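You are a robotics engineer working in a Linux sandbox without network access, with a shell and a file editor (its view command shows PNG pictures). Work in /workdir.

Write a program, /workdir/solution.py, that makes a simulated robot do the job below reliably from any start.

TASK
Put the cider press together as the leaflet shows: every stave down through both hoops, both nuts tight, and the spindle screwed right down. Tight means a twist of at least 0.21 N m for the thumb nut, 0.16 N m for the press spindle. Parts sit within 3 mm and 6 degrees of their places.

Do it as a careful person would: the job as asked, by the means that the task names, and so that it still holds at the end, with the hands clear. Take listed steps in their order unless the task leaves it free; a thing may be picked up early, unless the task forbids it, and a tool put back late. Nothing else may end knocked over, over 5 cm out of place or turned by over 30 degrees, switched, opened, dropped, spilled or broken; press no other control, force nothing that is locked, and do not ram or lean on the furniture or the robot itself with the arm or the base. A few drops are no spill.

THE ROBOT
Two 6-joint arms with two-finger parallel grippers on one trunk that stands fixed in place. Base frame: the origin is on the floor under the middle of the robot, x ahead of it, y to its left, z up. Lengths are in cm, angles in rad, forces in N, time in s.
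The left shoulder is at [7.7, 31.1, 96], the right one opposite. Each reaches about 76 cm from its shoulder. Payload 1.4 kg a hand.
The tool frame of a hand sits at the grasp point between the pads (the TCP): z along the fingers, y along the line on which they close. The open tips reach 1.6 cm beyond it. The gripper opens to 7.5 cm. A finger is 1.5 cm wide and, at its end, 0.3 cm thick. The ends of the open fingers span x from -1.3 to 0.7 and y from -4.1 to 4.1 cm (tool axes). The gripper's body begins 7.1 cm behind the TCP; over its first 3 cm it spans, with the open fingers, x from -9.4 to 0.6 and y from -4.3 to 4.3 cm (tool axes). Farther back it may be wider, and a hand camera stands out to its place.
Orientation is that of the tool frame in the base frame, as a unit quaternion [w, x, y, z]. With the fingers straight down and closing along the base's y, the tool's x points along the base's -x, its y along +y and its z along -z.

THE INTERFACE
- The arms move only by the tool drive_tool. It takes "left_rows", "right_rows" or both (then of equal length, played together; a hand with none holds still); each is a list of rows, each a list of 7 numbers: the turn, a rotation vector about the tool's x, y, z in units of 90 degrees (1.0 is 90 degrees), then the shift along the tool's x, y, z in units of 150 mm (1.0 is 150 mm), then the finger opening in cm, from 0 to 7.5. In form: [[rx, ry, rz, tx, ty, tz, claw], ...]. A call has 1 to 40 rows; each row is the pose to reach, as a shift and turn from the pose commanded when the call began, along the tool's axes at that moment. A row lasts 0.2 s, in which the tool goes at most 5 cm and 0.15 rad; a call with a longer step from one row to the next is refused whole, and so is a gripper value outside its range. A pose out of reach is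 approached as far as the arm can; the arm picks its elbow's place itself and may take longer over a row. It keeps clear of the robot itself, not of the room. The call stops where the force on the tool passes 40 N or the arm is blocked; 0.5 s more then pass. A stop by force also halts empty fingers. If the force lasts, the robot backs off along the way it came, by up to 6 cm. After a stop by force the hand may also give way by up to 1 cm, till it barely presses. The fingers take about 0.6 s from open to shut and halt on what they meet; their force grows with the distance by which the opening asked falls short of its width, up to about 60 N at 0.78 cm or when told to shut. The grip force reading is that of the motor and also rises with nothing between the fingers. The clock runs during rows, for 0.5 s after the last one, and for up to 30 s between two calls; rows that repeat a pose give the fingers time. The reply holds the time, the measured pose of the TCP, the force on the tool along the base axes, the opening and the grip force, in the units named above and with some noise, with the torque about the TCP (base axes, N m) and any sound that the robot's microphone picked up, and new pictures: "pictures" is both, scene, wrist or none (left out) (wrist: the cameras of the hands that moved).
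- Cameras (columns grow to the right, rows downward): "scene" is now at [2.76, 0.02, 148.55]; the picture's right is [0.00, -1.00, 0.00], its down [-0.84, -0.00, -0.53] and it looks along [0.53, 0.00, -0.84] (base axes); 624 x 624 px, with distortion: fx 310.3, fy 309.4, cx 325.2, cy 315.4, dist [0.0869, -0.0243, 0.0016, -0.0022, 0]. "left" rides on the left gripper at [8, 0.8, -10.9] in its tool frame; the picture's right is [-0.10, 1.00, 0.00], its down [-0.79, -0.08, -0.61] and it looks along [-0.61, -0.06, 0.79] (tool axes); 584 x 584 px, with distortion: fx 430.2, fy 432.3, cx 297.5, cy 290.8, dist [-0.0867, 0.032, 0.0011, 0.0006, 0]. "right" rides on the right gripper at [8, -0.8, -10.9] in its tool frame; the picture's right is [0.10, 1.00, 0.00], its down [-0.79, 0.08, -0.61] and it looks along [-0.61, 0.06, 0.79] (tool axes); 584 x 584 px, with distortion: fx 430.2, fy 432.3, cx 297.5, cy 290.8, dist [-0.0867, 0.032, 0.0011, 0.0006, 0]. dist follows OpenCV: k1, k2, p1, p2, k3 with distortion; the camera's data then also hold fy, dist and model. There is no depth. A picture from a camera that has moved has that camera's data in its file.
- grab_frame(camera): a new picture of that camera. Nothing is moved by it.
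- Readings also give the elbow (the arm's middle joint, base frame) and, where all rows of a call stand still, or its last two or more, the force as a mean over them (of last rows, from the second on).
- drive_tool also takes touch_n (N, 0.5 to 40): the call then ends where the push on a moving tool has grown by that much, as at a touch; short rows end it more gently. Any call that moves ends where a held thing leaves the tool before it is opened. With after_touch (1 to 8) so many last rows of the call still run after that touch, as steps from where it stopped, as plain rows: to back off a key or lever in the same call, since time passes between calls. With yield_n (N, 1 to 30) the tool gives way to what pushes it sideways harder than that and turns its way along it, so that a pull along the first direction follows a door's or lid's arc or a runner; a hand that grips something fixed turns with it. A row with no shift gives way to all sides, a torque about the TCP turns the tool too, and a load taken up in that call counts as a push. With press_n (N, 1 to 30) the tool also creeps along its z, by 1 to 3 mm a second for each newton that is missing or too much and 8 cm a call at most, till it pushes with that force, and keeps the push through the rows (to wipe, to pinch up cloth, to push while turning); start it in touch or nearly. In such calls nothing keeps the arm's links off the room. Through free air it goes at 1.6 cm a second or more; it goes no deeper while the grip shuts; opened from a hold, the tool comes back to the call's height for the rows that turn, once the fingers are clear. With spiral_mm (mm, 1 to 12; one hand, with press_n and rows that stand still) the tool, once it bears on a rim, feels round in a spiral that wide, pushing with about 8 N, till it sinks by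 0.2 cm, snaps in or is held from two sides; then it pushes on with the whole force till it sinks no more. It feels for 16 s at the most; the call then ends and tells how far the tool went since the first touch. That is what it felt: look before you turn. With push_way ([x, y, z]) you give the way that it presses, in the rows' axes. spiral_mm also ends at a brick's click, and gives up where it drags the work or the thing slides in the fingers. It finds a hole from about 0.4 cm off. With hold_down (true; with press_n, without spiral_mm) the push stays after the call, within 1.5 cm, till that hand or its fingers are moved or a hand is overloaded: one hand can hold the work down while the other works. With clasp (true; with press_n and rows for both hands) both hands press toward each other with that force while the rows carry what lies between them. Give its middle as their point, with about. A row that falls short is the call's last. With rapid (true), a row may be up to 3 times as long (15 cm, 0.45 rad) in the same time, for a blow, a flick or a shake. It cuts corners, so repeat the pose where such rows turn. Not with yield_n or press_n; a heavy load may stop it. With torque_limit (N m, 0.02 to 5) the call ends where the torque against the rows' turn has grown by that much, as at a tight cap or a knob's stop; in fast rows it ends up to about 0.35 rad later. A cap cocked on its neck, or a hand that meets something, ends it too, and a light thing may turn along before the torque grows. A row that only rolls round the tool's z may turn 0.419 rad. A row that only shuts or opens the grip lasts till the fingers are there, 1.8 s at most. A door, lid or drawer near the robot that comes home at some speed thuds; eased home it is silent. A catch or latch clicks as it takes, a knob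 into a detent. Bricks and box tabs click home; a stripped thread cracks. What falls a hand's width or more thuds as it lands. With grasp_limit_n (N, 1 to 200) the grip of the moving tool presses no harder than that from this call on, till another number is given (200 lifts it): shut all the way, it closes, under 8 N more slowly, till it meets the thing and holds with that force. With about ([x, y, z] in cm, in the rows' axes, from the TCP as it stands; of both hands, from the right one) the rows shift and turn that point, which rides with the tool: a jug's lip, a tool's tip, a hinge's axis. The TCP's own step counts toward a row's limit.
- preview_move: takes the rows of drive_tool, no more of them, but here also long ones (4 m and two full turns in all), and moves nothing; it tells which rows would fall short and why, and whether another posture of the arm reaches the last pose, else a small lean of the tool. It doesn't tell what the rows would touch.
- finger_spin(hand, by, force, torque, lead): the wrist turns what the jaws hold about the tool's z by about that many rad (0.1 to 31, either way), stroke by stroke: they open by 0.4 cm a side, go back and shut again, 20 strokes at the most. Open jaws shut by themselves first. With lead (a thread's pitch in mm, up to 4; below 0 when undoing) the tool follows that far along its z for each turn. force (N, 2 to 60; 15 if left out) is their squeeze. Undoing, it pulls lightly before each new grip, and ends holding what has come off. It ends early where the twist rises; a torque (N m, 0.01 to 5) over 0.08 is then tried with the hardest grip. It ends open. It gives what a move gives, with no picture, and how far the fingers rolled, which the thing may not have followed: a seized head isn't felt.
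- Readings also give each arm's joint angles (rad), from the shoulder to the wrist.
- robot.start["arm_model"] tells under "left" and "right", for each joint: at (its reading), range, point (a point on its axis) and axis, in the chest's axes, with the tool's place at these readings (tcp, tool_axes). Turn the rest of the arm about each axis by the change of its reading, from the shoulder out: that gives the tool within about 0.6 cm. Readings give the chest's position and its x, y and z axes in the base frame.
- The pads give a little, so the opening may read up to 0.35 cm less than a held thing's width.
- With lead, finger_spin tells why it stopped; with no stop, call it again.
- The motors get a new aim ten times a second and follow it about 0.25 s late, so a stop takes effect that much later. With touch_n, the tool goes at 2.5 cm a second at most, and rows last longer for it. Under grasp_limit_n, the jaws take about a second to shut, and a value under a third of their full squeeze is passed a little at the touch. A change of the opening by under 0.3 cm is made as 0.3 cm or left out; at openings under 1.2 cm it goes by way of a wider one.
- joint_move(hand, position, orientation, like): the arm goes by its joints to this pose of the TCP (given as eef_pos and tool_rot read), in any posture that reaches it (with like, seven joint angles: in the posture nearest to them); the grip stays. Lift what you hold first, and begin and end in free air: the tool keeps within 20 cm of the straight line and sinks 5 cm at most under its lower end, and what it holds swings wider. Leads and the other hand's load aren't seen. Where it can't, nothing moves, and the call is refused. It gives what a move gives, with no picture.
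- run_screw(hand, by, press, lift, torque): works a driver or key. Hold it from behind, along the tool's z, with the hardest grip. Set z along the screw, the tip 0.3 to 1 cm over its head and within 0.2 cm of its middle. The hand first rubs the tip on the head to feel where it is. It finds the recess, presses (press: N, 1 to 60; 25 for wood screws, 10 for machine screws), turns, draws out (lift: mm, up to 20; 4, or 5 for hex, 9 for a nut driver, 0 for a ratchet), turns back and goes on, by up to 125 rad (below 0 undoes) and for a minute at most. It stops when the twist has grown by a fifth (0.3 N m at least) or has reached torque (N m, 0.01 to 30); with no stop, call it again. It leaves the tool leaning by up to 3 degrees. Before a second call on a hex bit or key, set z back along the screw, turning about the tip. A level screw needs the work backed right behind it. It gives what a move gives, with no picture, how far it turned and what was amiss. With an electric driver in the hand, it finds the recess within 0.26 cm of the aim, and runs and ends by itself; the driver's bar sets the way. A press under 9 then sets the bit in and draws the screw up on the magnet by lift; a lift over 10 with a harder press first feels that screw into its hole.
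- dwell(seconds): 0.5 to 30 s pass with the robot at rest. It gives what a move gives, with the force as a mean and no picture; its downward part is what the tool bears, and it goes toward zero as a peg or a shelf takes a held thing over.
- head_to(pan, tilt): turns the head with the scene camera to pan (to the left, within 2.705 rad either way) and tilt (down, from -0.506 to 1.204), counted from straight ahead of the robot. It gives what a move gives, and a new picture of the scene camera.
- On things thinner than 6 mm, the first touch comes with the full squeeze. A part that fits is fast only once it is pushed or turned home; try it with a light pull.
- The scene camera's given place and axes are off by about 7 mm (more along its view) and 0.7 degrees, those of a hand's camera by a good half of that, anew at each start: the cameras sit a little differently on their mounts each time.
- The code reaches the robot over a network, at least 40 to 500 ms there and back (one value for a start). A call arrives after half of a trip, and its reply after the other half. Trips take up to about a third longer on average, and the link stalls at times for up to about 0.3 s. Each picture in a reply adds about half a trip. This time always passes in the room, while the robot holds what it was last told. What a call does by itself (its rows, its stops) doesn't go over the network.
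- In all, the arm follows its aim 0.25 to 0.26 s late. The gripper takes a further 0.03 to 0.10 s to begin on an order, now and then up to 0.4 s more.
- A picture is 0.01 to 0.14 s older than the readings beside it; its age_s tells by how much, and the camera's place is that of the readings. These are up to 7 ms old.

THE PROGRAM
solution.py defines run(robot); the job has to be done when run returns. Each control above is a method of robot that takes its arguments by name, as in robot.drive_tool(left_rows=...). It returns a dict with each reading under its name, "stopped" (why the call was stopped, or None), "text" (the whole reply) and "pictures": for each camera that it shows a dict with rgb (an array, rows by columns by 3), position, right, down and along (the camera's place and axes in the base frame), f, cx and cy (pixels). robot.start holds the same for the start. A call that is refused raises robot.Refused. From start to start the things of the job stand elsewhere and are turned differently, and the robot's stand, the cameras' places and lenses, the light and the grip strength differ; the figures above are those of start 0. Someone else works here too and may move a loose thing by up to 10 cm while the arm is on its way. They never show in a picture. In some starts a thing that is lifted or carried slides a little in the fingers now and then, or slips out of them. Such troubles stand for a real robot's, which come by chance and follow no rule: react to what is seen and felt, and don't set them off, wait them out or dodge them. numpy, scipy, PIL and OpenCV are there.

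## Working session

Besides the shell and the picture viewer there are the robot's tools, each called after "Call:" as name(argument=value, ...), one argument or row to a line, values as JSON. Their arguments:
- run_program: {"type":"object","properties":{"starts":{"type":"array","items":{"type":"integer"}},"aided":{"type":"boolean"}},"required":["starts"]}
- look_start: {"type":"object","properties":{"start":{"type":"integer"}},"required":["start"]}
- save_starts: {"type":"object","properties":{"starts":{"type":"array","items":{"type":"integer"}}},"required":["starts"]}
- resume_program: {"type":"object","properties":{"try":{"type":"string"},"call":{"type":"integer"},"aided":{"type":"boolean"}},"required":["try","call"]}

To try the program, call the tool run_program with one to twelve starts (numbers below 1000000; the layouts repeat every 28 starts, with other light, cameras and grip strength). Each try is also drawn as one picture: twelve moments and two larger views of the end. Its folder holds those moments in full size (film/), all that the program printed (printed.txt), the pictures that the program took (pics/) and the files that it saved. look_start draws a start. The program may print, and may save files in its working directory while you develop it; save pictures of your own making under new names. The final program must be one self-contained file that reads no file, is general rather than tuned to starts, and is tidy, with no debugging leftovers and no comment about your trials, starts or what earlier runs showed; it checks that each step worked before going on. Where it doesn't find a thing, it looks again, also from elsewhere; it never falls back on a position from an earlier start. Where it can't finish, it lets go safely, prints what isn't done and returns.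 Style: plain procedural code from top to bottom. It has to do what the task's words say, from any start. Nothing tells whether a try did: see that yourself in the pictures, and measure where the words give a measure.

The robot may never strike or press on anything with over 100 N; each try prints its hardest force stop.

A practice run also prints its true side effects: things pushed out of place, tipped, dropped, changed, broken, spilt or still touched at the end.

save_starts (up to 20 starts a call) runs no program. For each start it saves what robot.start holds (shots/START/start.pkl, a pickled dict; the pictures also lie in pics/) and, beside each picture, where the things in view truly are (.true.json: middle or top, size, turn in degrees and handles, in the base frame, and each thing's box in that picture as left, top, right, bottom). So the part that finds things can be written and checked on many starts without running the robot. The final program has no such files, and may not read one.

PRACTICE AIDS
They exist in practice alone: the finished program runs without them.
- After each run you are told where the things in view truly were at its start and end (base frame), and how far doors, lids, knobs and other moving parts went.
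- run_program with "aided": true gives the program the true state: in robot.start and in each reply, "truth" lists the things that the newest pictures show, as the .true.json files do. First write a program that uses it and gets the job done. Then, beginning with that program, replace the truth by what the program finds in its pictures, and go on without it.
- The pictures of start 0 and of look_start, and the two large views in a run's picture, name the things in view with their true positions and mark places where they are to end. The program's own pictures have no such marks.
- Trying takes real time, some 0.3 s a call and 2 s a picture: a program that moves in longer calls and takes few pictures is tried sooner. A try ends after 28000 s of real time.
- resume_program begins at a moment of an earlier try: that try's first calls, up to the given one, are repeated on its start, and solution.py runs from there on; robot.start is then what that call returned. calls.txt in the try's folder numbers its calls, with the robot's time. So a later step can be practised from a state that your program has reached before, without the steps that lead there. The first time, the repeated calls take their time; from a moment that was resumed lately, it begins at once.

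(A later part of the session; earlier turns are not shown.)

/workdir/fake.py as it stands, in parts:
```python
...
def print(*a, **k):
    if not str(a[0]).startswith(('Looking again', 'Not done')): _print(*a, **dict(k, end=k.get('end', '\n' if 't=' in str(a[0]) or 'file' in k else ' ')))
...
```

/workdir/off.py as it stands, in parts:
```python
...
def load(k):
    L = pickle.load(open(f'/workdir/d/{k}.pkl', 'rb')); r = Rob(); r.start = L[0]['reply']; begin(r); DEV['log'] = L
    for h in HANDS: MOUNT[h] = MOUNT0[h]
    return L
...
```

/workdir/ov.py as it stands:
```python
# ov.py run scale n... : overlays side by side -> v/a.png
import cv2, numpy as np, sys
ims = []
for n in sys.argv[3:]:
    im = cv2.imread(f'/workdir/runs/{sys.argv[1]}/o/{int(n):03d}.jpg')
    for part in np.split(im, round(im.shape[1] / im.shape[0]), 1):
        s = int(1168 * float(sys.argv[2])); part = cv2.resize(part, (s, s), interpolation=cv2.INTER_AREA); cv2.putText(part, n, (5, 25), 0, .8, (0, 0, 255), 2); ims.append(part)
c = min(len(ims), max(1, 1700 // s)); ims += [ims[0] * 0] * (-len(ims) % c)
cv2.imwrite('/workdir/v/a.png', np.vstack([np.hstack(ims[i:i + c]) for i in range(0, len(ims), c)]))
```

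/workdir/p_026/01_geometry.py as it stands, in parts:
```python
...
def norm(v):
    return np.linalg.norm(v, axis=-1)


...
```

View /workdir/v/a.png

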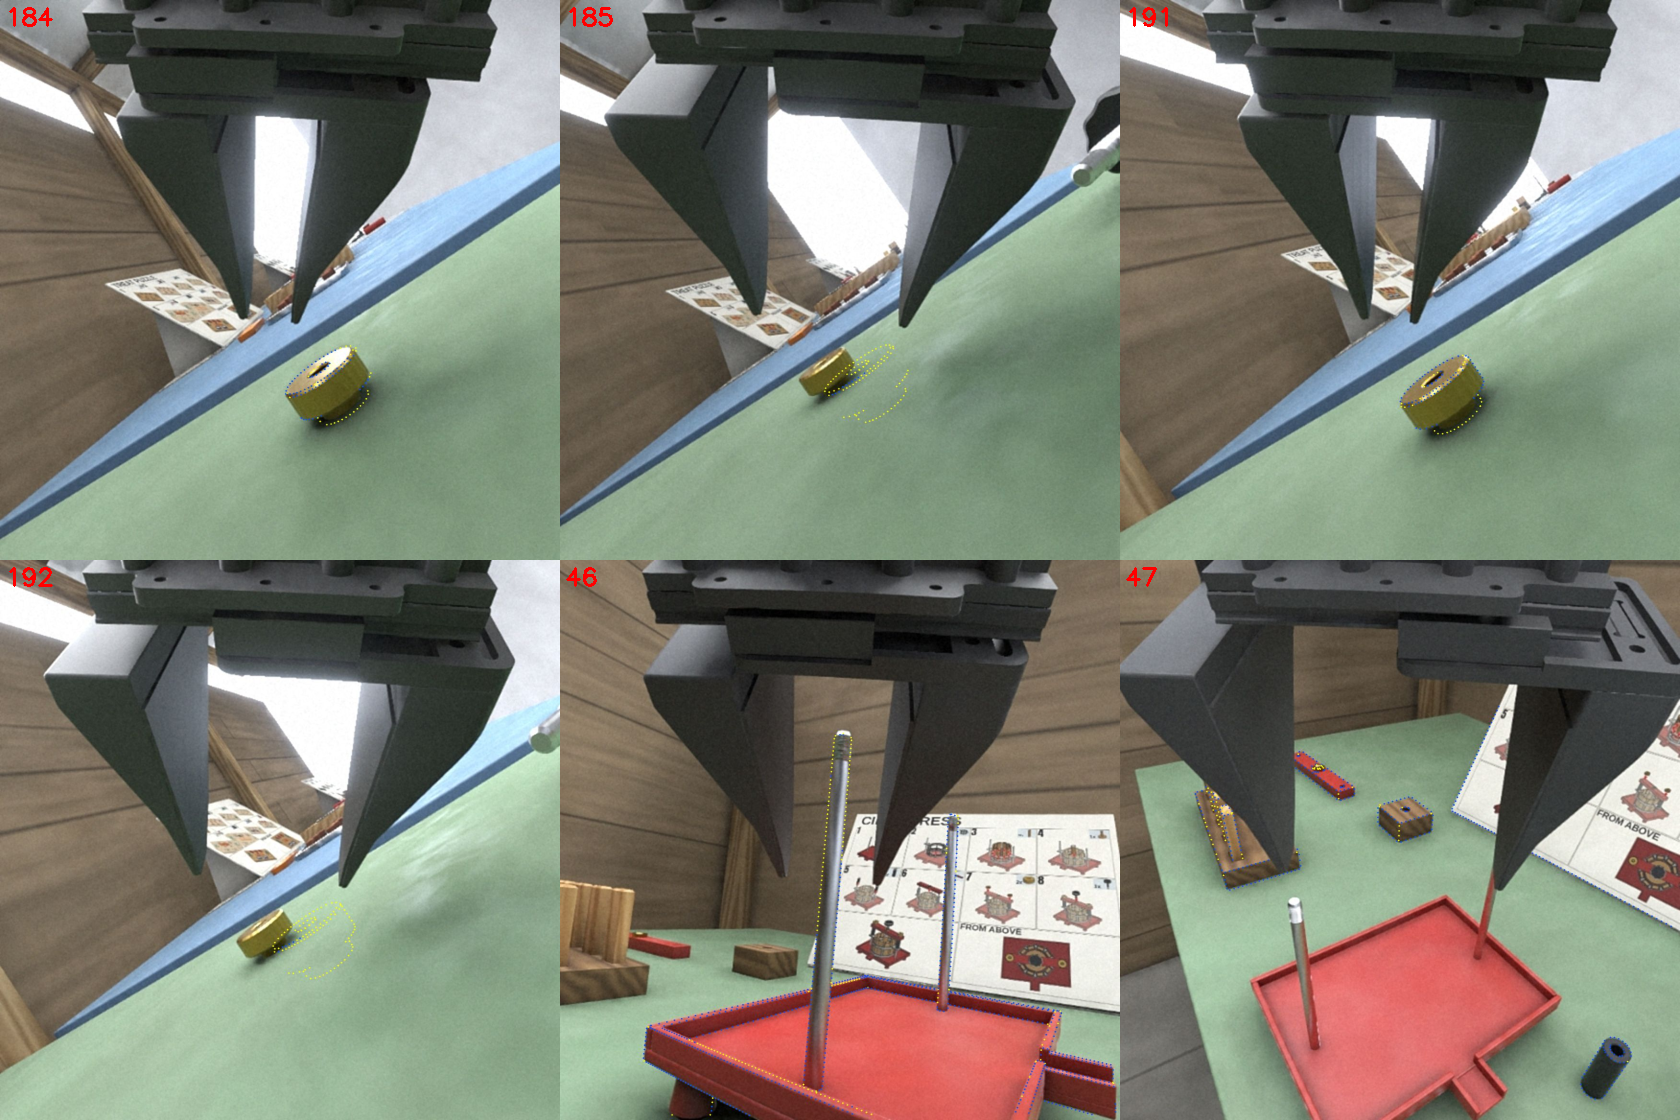

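View /workdir/v/fake14.png

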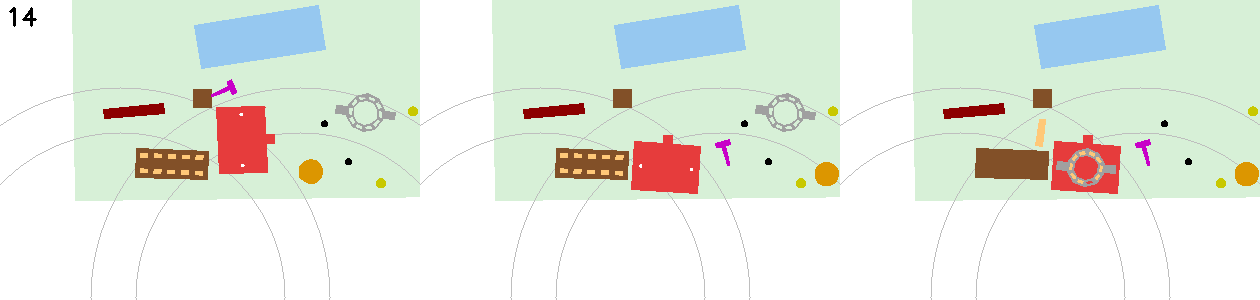

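```bash
cd /workdir; awk -F'[][ ]' '$2>=586 && $2<=680' runs/026_start112/out.txt | grep -v "spot\|truth-b" | cut -c1-125 | head -110
```

```text
[586 1197] down nut (0.05 0.77 0.00) (-2.70 -2.40 -0.40)
[590 1201]   see144 l+r nut:164/0.56 pan:247/0.55 hoo:496/0.58 sta:75/0.40 sta:78/0.68 sta:16/0.48 sta:51/0.47 sta:78/0.63 st
[590 1201] SEATED nut True (0.03 0.74 0.01)
[590 1201] PLAN nut right 0.80 3.00 0.72 30.09
[592 1211]   see145 r nut:94/0.60 |u|=1.5
[593 1215] at grip nut [0.14 -0.03 0.09 0.00 -0.01 0.00] (-1.90 0.10 0.00)
[594 1216] width 2.87 3.00 59.80
[599 1226]   see146 r+l nut:137/0.50 pan:176/0.52 hoo:505/0.71 sta:59/0.46 sta:78/0.52 sta:12/0.24 sta:57/0.48 sta:95/0.57 st
[602 1229]   see147 r+l nut:136/0.49 pan:209/0.53 hoo:593/0.71 sta:60/0.47 sta:85/0.54 sta:12/0.14 sta:54/0.49 sta:91/0.54 st
[602 1229] over nut (0.17 2.08 0.01)
[603 1232] near nut (0.13 1.77 0.01)
[605 1236] near nut (0.07 1.76 0.00)
[606 1239] felt nut (0.07 0.66 0.01) (2.70 0.70 2.90)
[608 1239]   see148 r+l nut:136/0.50 pan:196/0.54 hoo:685/0.67 sta:63/0.52 sta:96/0.54 sta:11/0.14 sta:54/0.53 sta:92/0.55 st
[608 1239] in nut (0.03 0.70 0.01) True
[609 1242] down nut (0.13 0.75 0.01) (-2.00 -1.10 -2.40)
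[613 1246]   see149 l+r nut:157/0.57 pan:216/0.58 hoo:584/0.65 sta:50/0.48 sta:1/0.62 sta:78/0.52 sta:4/0.16 sta:50/0.48 sta:
[613 1246] SEATED nut True (0.03 0.71 0.01)
[613 1246] SNAPSHOT nut call 613 real 1902 cpu 152
[613 1246] STROKES nut left 140.00
[616 1254]   see150 l nut:107/0.58 pan:64/0.62 hoo:274/0.59 sta:71/0.55 sta:7/0.53 sta:48/0.64 sta:72/0.61 sta:56/0.49 sta:58
[619 1260]   see151 l nut:119/0.52 pan:73/0.55 hoo:83/0.68 sta:79/0.52 sta:24/0.66 sta:7/0.12 bea:294/0.63 plu:14/0.28 sle:25
[619 1260] gauge nut 0.76
[620 1266] turn nut 0.04 2.96 (-6.40 1.90 2.40)
[622 1275] turn nut 0.07 2.90 (4.60 0.30 6.30)
[624 1284] turn nut 0.07 2.90 (-5.00 1.50 -0.50)
[626 1287]   see152 l nut:118/0.50 pan:69/0.54 hoo:110/0.62 sta:88/0.53 sta:30/0.65 sta:9/0.25 bea:283/0.63 plu:26/0.29 sle:2
[626 1287] gauge nut 0.61
[627 1293] turn nut 0.08 2.93 (-4.40 1.90 -0.60)
[629 1302] turn nut 0.10 2.87 (-2.60 -0.20 0.10)
[631 1310] turn nut 0.03 2.93 (-3.80 0.60 0.20)
[633 1313]   see153 l nut:117/0.54 pan:63/0.56 hoo:121/0.59 sta:90/0.51 sta:35/0.64 sta:11/0.22 bea:286/0.62 plu:35/0.27 sle:
[633 1313] gauge nut 0.46
[634 1320] turn nut 0.05 2.93 (-4.70 1.30 0.10)
[636 1328] turn nut 0.05 2.87 (-5.50 1.30 -0.20)
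[638 1337] turn nut 0.05 2.93 (-5.00 1.00 0.40)
[640 1340]   see154 l nut:115/0.54 pan:59/0.56 hoo:146/0.56 sta:93/0.52 sta:35/0.65 sta:12/0.27 sta:3/0.48 bea:288/0.60 plu:4
[640 1340] gauge nut 0.32
[641 1346] turn nut 0.04 2.90 (-5.80 1.40 -1.10)
[643 1355] turn nut 0.04 2.87 (-6.80 2.10 0.10)
[645 1364] turn nut -0.01 2.93 (-3.60 0.90 1.90)
[647 1367]   see155 l nut:116/0.53 pan:56/0.58 hoo:141/0.55 sta:93/0.51 sta:38/0.64 sta:12/0.31 sta:5/0.63 bea:264/0.66 plu:3
[647 1367] gauge nut 0.17
[648 1373] turn nut 0.06 2.90 (-6.20 2.10 0.50)
[650 1376]   see156 l nut:118/0.51 pan:54/0.59 hoo:165/0.51 sta:95/0.53 sta:42/0.64 sta:15/0.33 sta:20/0.55 bea:251/0.65 plu:
[650 1376] gauge nut 0.12
[652 1382] STROKES nut right 130.00
[655 1391]   see157 r nut:87/0.48 pan:71/0.48 hoo:350/0.64 sta:62/0.49 sta:40/0.48 sta:80/0.54 sta:17/0.25 sta:56/0.54 sta:82
[658 1397]   see158 r nut:114/0.51 pan:278/0.57 hoo:601/0.66 sta:3/0.14 sta:101/0.59 sta:26/0.56 sta:42/0.48 sta:44/0.46 sta:
[658 1397] gauge nut 0.75
[659 1403] turn nut 0.03 2.93 (-0.10 4.30 8.30)
[660 1403] SOUND {'heard': 'thud'}
[660 1403] newkey heard thud
[661 1413] turn nut 0.04 0.75 (-7.10 -1.10 4.80)
[663 1418] STROKES nut right 140.00
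[665 1419]   see159 r nut:89/0.06 pan:17/0.60 hoo:235/0.59 sta:57/0.42 sta:39/0.44 sta:89/0.58 sta:21/0.35 sta:49/0.56 sta:89
[665 1419]   see160 r nut:88/0.09 pan:13/0.69 hoo:236/0.59 sta:57/0.42 sta:39/0.44 sta:89/0.58 sta:21/0.37 sta:49/0.56 sta:89
[668 1425]   see161 r nut:68/0.06 pan:231/0.53 hoo:400/0.65 sta:43/0.54 sta:84/0.63 sta:32/0.47 sta:4/0.08 sta:38/0.41 sta:10
[668 1425]   see162 r nut:69/0.21 pan:235/0.53 hoo:400/0.65 sta:43/0.54 sta:84/0.64 sta:32/0.47 sta:4/0.07 sta:38/0.42 sta:10
[668 1425] gauge nut 0.70
[669 1433] turn nut 0.06 0.75 (-3.10 -2.60 -0.40)
[671 1439] STROKES nut right 140.00
[673 1440]   see163 r nut:87/0.07 pan:14/0.61 hoo:230/0.57 sta:56/0.47 sta:39/0.41 sta:90/0.56 sta:23/0.40 sta:49/0.55 sta:89
[673 1440]   see164 r nut:87/0.10 pan:10/0.69 hoo:231/0.57 sta:56/0.47 sta:39/0.40 sta:90/0.56 sta:23/0.39 sta:49/0.55 sta:89
[676 1446]   see165 r nut:75/0.10 pan:232/0.52 hoo:396/0.65 sta:44/0.58 sta:83/0.63 sta:32/0.49 sta:3/0.17 sta:37/0.38 sta:99
[676 1446]   see166 r nut:77/0.23 pan:236/0.52 hoo:399/0.66 sta:44/0.58 sta:83/0.63 sta:32/0.49 sta:3/0.18 sta:37/0.38 sta:10
[676 1446] gauge nut 0.70
[677 1454] turn nut 0.07 0.75 (-5.30 -3.30 0.20)
[679 1460] TROUBLE Traceback (most recent call last):
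[680 1464] SNAPSHOT end call 680 real 2251 cpu 160
[680 1464] final stave (0.00 0.02 0.00)
[680 1464] final stave (0.05 0.01 0.00)
[680 1464] final stave (0.04 0.02 0.00)
[680 1464] final stave (0.06 0.02 0.00)
[680 1464] final stave (0.04 0.02 0.00)
[680 1464] final stave (0.04 0.02 0.00)
[680 1464] final stave (0.04 0.01 0.00)
[680 1464] final stave (0.03 0.03 0.00)
[680 1464] final stave (0.04 0.03 0.00)
[680 1464] final stave (0.04 0.01 0.00)
[680 1464] final hoop (0.09 0.04 0.00)
[680 1464] final beam (0.10 0.09 0.01)
[680 1464] final plunger (0.15 0.07 0.01)
[680 1464] final sleeve (0.05 0.03 0.01)
[680 1464] final sleeve (0.11 0.03 0.01)
[680 1464] final nut (0.02 0.11 0.00)
[680 1464] final nut (0.02 0.70 0.00)
[680 1464] undone (spindle not in place spindle not tight nut not tight nut not tight)
```

```bash
cd /workdir; python ov.py 026_start112 .48 157 158 159; sed -n 652,662p runs/026_start112/calls.txt
```

```text
652 1382.0 s drive_tool
653 1386.8 s drive_tool
654 1391.3 s drive_tool
655 1391.6 s grab_frame
656 1394.6 s drive_tool
657 1396.8 s drive_tool
658 1397.2 s grab_frame
659 1403.2 s drive_tool
660 1406.3 s drive_tool
661 1412.6 s drive_tool
662 1415.0 s drive_tool
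```

View /workdir/v/a.png

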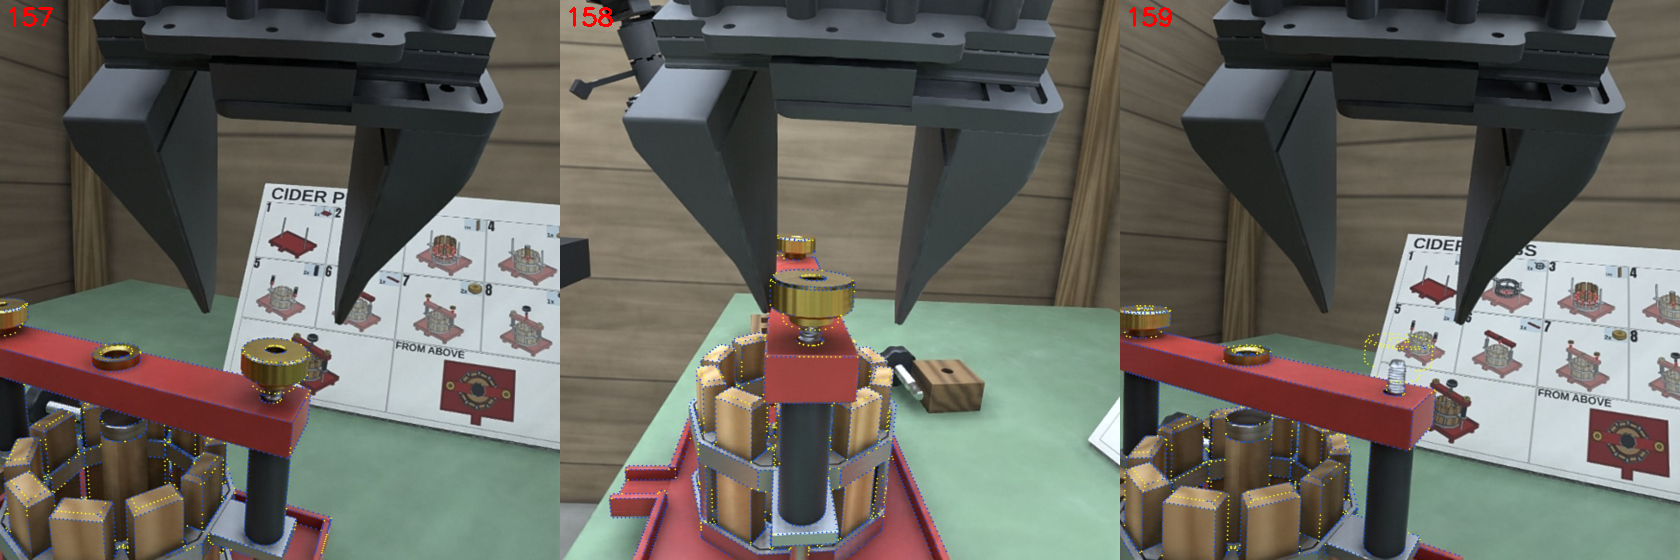

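```bash
cd /workdir; grep -E "see15[0-8] " runs/026_start112/out.txt | sed -E 's/ (pan|hoo|sta|bea|plu|sle):[^ ]*//g'; python ov.py 026_start112 .36 150 151 152 153 154 155 156 158; for s in 121 138; do grep -A1 -E "STROKES" runs/026_start$s/out.txt | grep STROKES; done; grep -E "at grip" runs/026_start*/out.txt | awk '{gsub(/\[/,"[ ");  print}' | python3 -c "
import sys,re,numpy as np
v=np.array([[float(x) for x in re.findall(r'\[ ([^\]]*)\]',l)[1].split()[:3]] for l in sys.stdin]); n=np.linalg.norm(v,axis=1); print(len(n), np.percentile(n,[50,75,90,95,99,100]).round(2), v.mean(0).round(2), v.std(0).round(2))"
```

```text
[616 1254]   see150 l nut:107/0.58 nut:65/0.56 |u|=2.2
[619 1260]   see151 l nut:119/0.52 |u|=2.9
[626 1287]   see152 l nut:118/0.50 |u|=1.8
[633 1313]   see153 l nut:117/0.54 |u|=1.9
[640 1340]   see154 l nut:115/0.54 |u|=2.0
[647 1367]   see155 l nut:116/0.53 |u|=1.4
[650 1376]   see156 l nut:118/0.51 |u|=1.6
[655 1391]   see157 r nut:87/0.48 nut:33/0.49 |u|=1.7
[658 1397]   see158 r nut:114/0.51 nut:25/0.53 |u|=8.4
[631 1250] STROKES nut right 140.00
[670 1386] STROKES nut left 140.00
[753 1606] STROKES nut right 140.00
[828 1749] STROKES spindle left 110.00
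[508 904] STROKES nut left 200.54
[537 1007] STROKES nut left 130.00
[631 1220] STROKES nut left 200.54
[700 1328] STROKES spindle left 150.00
164 [0.17 0.24 0.33 0.41 0.68 1.21] [0.06 0.   0.12] [0.13 0.08 0.13]
```

View /workdir/v/a.png

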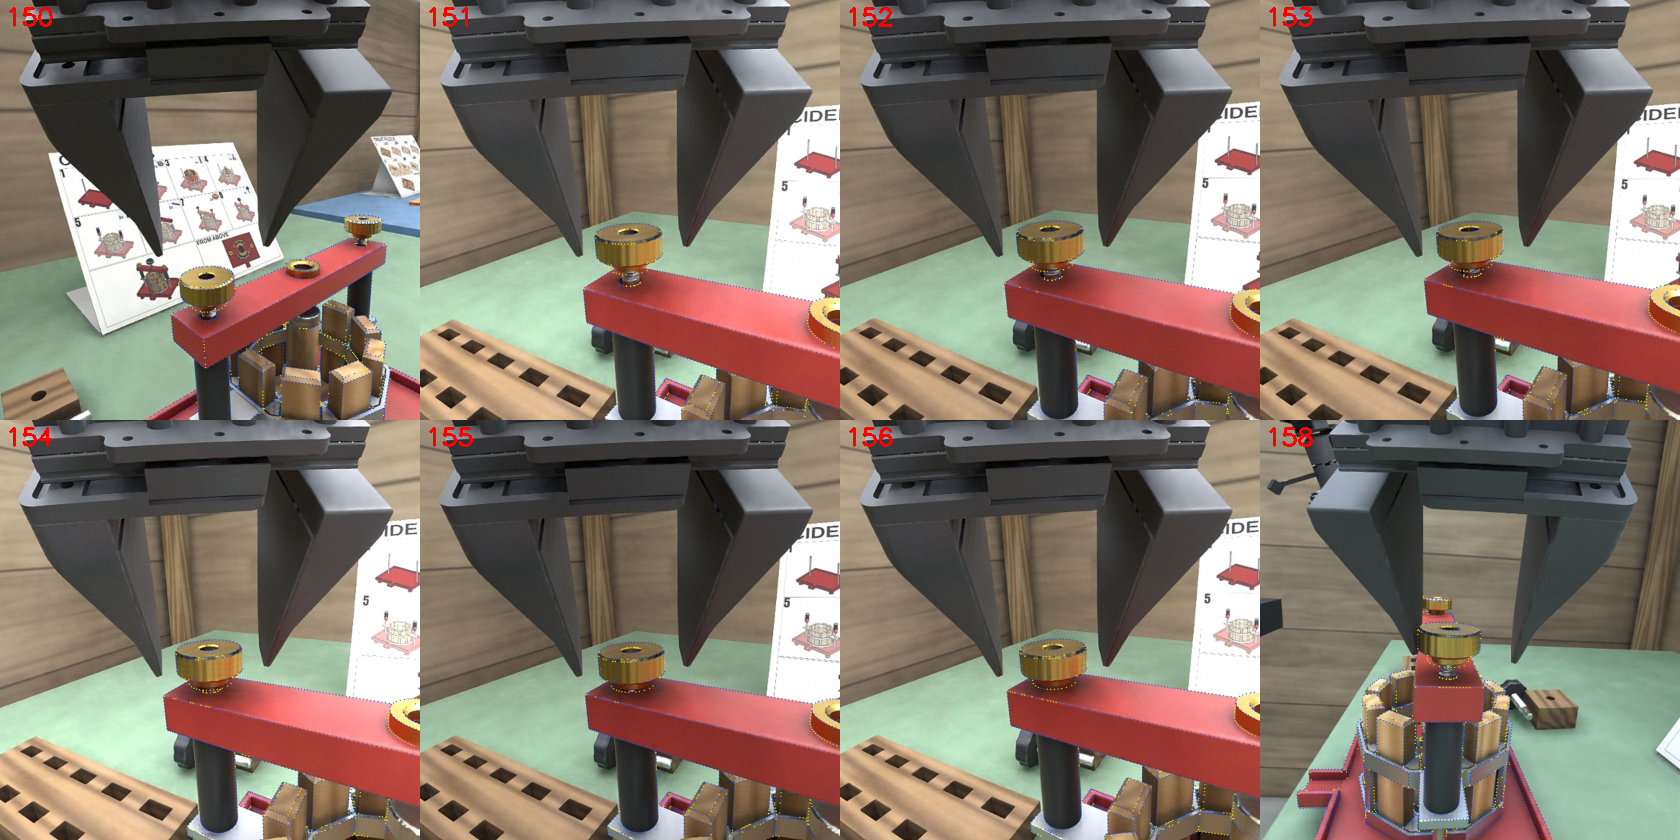

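```bash
cd /workdir; grep -E "see1(59|6[0-6]) " runs/026_start112/out.txt | sed -E 's/ (hoo|sta|plu|sle):[^ ]*//g'; echo; grep -hE "\|u\|=([5-9]|[1-9][0-9])\." runs/02[36]_start*/out.txt -H | sed -E 's/ (hoo|sta|plu|sle|rac|blo|lea):[^ ]*//2g; s/runs.//; s/.out.txt//' | cut -c1-110 | head -50; python - <<'EOF'
import json,glob
f=sorted(glob.glob('/workdir/runs/026_start112/pics/*right.json'), key=lambda s:int(s.split('/')[-1].split('_')[0]))
for x in f[-7:]:
    j=json.load(open(x)); print(x[-16:], {k:j[k] for k in j if k in ('position','along','age_s')})
EOF
```

```text
[665 1419]   see159 r nut:89/0.06 pan:17/0.60 bea:275/0.65 nut:60/0.50 |u|=3.9
[665 1419]   see160 r nut:88/0.09 pan:13/0.69 bea:270/0.66 nut:60/0.50 |u|=2.1
[668 1425]   see161 r nut:68/0.06 pan:231/0.53 bea:89/0.60 nut:16/0.61 |u|=9.4
[668 1425]   see162 r nut:69/0.21 pan:235/0.53 bea:93/0.61 |u|=8.5
[673 1440]   see163 r nut:87/0.07 pan:14/0.61 bea:276/0.66 nut:59/0.50 |u|=3.5
[673 1440]   see164 r nut:87/0.10 pan:10/0.69 bea:270/0.66 nut:60/0.51 |u|=2.0
[676 1446]   see165 r nut:75/0.10 pan:232/0.52 bea:90/0.61 nut:16/0.56 |u|=8.5
[676 1446]   see166 r nut:77/0.23 pan:236/0.52 bea:94/0.63 |u|=7.2

023_start1:[38 110]   see25 r+l hoo:3377/0.62 pan:265/0.57 |u|=5.4
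023_start12:[52 135]   see30 r+l hoo:3054/0.61 pan:202/0.41 |u|=5.3
023_start2:[130 342]   see49 l+r sta:225/0.65 pan:680/0.49 |u|=5.3
023_start5:[16 42]   see17 r lea:179/0.45 pan:433/0.41 nut:33/0.64 |u|=5.6
023_start5:[35 106]   see25 r plu:282/0.54 pan:108/0.39 bea:5/0.01 nut:57/0.40 nut:60/0.53 |u|=5.3
023_start5:[167 395]   see67 s lea:215/0.41 pan:256/0.39 bea:129/0.58 spi:36/0.89 nut:35/0.50 nut:31/0.52 |u|=
023_start5:[182 430]   see75 l+r sta:198/0.54 pan:699/0.42 |u|=5.5
026_start112:[18 41]   see7 r lea:62/0.32 pan:366/0.50 bea:38/0.69 spi:46/0.75 nut:12/0.67 nut:56/0.73 |u|=5.8
026_start112:[26 58]   see11 r lea:116/0.57 pan:105/0.18 |u|=7.3
026_start112:[91 267]   see30 r+l hoo:2949/0.64 pan:364/0.52 |u|=5.6
026_start112:[472 965]   see118 r+l plu:312/0.51 pan:503/0.49 |u|=5.5
026_start112:[519 1061]   see128 r+l sle:129/0.50 pan:307/0.51 |u|=8.6
026_start112:[531 1080]   see131 l+r sle:113/0.64 pan:570/0.49 |u|=5.4
026_start112:[576 1181]   see141 r+l nut:154/0.40 pan:294/0.52 hoo:458/0.57 bea:463/0.61 |u|=6.1
026_start112:[658 1397]   see158 r nut:114/0.51 pan:278/0.57 hoo:601/0.66 bea:97/0.45 nut:25/0.53 |u|=8.4
026_start112:[668 1425]   see161 r nut:68/0.06 pan:231/0.53 hoo:400/0.65 bea:89/0.60 nut:16/0.61 |u|=9.4
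026_start112:[668 1425]   see162 r nut:69/0.21 pan:235/0.53 hoo:400/0.65 bea:93/0.61 |u|=8.5
026_start112:[676 1446]   see165 r nut:75/0.10 pan:232/0.52 hoo:396/0.65 bea:90/0.61 nut:16/0.56 |u|=8.5
026_start112:[676 1446]   see166 r nut:77/0.23 pan:236/0.52 hoo:399/0.66 bea:94/0.63 |u|=7.2
026_start119:[305 821]   see83 l+r sta:260/0.51 pan:592/0.46 |u|=5.8
026_start121:[533 1092]   see140 l+r bea:576/0.59 pan:83/0.52 hoo:257/0.34 |u|=5.8
026_start123:[53 129]   see25 r lea:125/0.51 pan:522/0.55 bea:53/0.44 spi:47/0.50 |u|=5.2
026_start126:[28 60]   see22 r lea:0/0.00 nut:57/0.63 |u|=8.3
026_start126:[171 462]   see64 r+l hoo:3354/0.63 pan:345/0.54 |u|=5.6
026_start126:[447 936]   see123 l sta:141/0.49 pan:312/0.44 |u|=5.0
026_start138:[111 242]   see27 l+r sta:257/0.57 pan:589/0.49 |u|=6.4
026_start138:[161 326]   see39 l+r sta:216/0.51 pan:694/0.43 |u|=6.3
026_start138:[182 359]   see44 l+r sta:181/0.45 pan:788/0.56 |u|=10.7
026_start138:[204 396]   see49 l+r sta:198/0.46 pan:921/0.55 |u|=8.1
026_start138:[225 435]   see54 l+r sta:250/0.51 pan:677/0.49 |u|=10.5
026_start138:[271 512]   see64 l+r sta:215/0.52 pan:778/0.53 |u|=5.7
026_start138:[379 700]   see89 l+r sle:98/0.66 pan:175/0.44 |u|=5.2
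026_start138:[496 892]   see115 l+r nut:149/0.50 pan:105/0.44 hoo:282/0.53 bea:482/0.67 nut:47/0.43 |u|=5.3
s/664_right.json {'position': [40.93, -21.01, 102.78], 'along': [0.7065, 0.5401, -0.4573], 'age_s': 0.088}
s/709_right.json {'position': [37.87, -17.95, 99.9], 'along': [0.8928, 0.3329, -0.3034], 'age_s': 0.11}
s/712_right.json {'position': [51.55, -25.91, 96.42], 'along': [0.0706, 0.9705, -0.2305], 'age_s': 0.117}
s/719_right.json {'position': [37.21, -19.49, 96.49], 'along': [0.8969, 0.4191, -0.1414], 'age_s': 0.096}
s/722_right.json {'position': [53.37, -26.33, 93.99], 'along': [-0.0943, 0.9948, -0.0366], 'age_s': 0.091}
s/727_right.json {'position': [37.17, -19.47, 96.29], 'along': [0.8977, 0.42, -0.133], 'age_s': 0.088}
s/730_right.json {'position': [53.54, -26.27, 94.05], 'along': [-0.099, 0.9944, -0.0362], 'age_s': 0.096}
```

```bash
cd /workdir && ls && wc -l p/*.py
```

```text
ba0.py
ba1.py
ba2.py
ba3.py
ba4.py
ba_cams.pkl
ba_state.pkl
crop.py
d
d_bak
ed.py
ev.sh
f
fake.py
fb.pkl
fb.py
fk.sh
lib.py
map.py
mk.sh
mont.py
montage.py
off.py
ov.py
p
p_023
p_026
pics
runs
shots
solution.py
src
start0
t1.py
t10.py
t11.py
t12.py
t2.py
t20.py
t21.py
t3.py
t4.py
t5.py
t6.py
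t7.py
t8.py
t9.py
v
v1.py
wstat.py
   168 p/01_geometry.py
   167 p/02_shapes.py
   198 p/03_edges.py
   279 p/04_belief.py
   237 p/05_moves.py
   237 p/06_find.py
   196 p/07_plan.py
   141 p/07b_look.py
   253 p/08_work.py
   100 p/09_screw.py
   158 p/09b_pan.py
    76 p/09c_run.py
    84 p/dev.py
    37 p/x1.py
    63 p/x2.py
    16 p/x3.py
    47 p/x4.py
    40 p/x5.py
    22 p/x6.py
     4 p/x7.py
     7 p/x8.py
  2530 total
```

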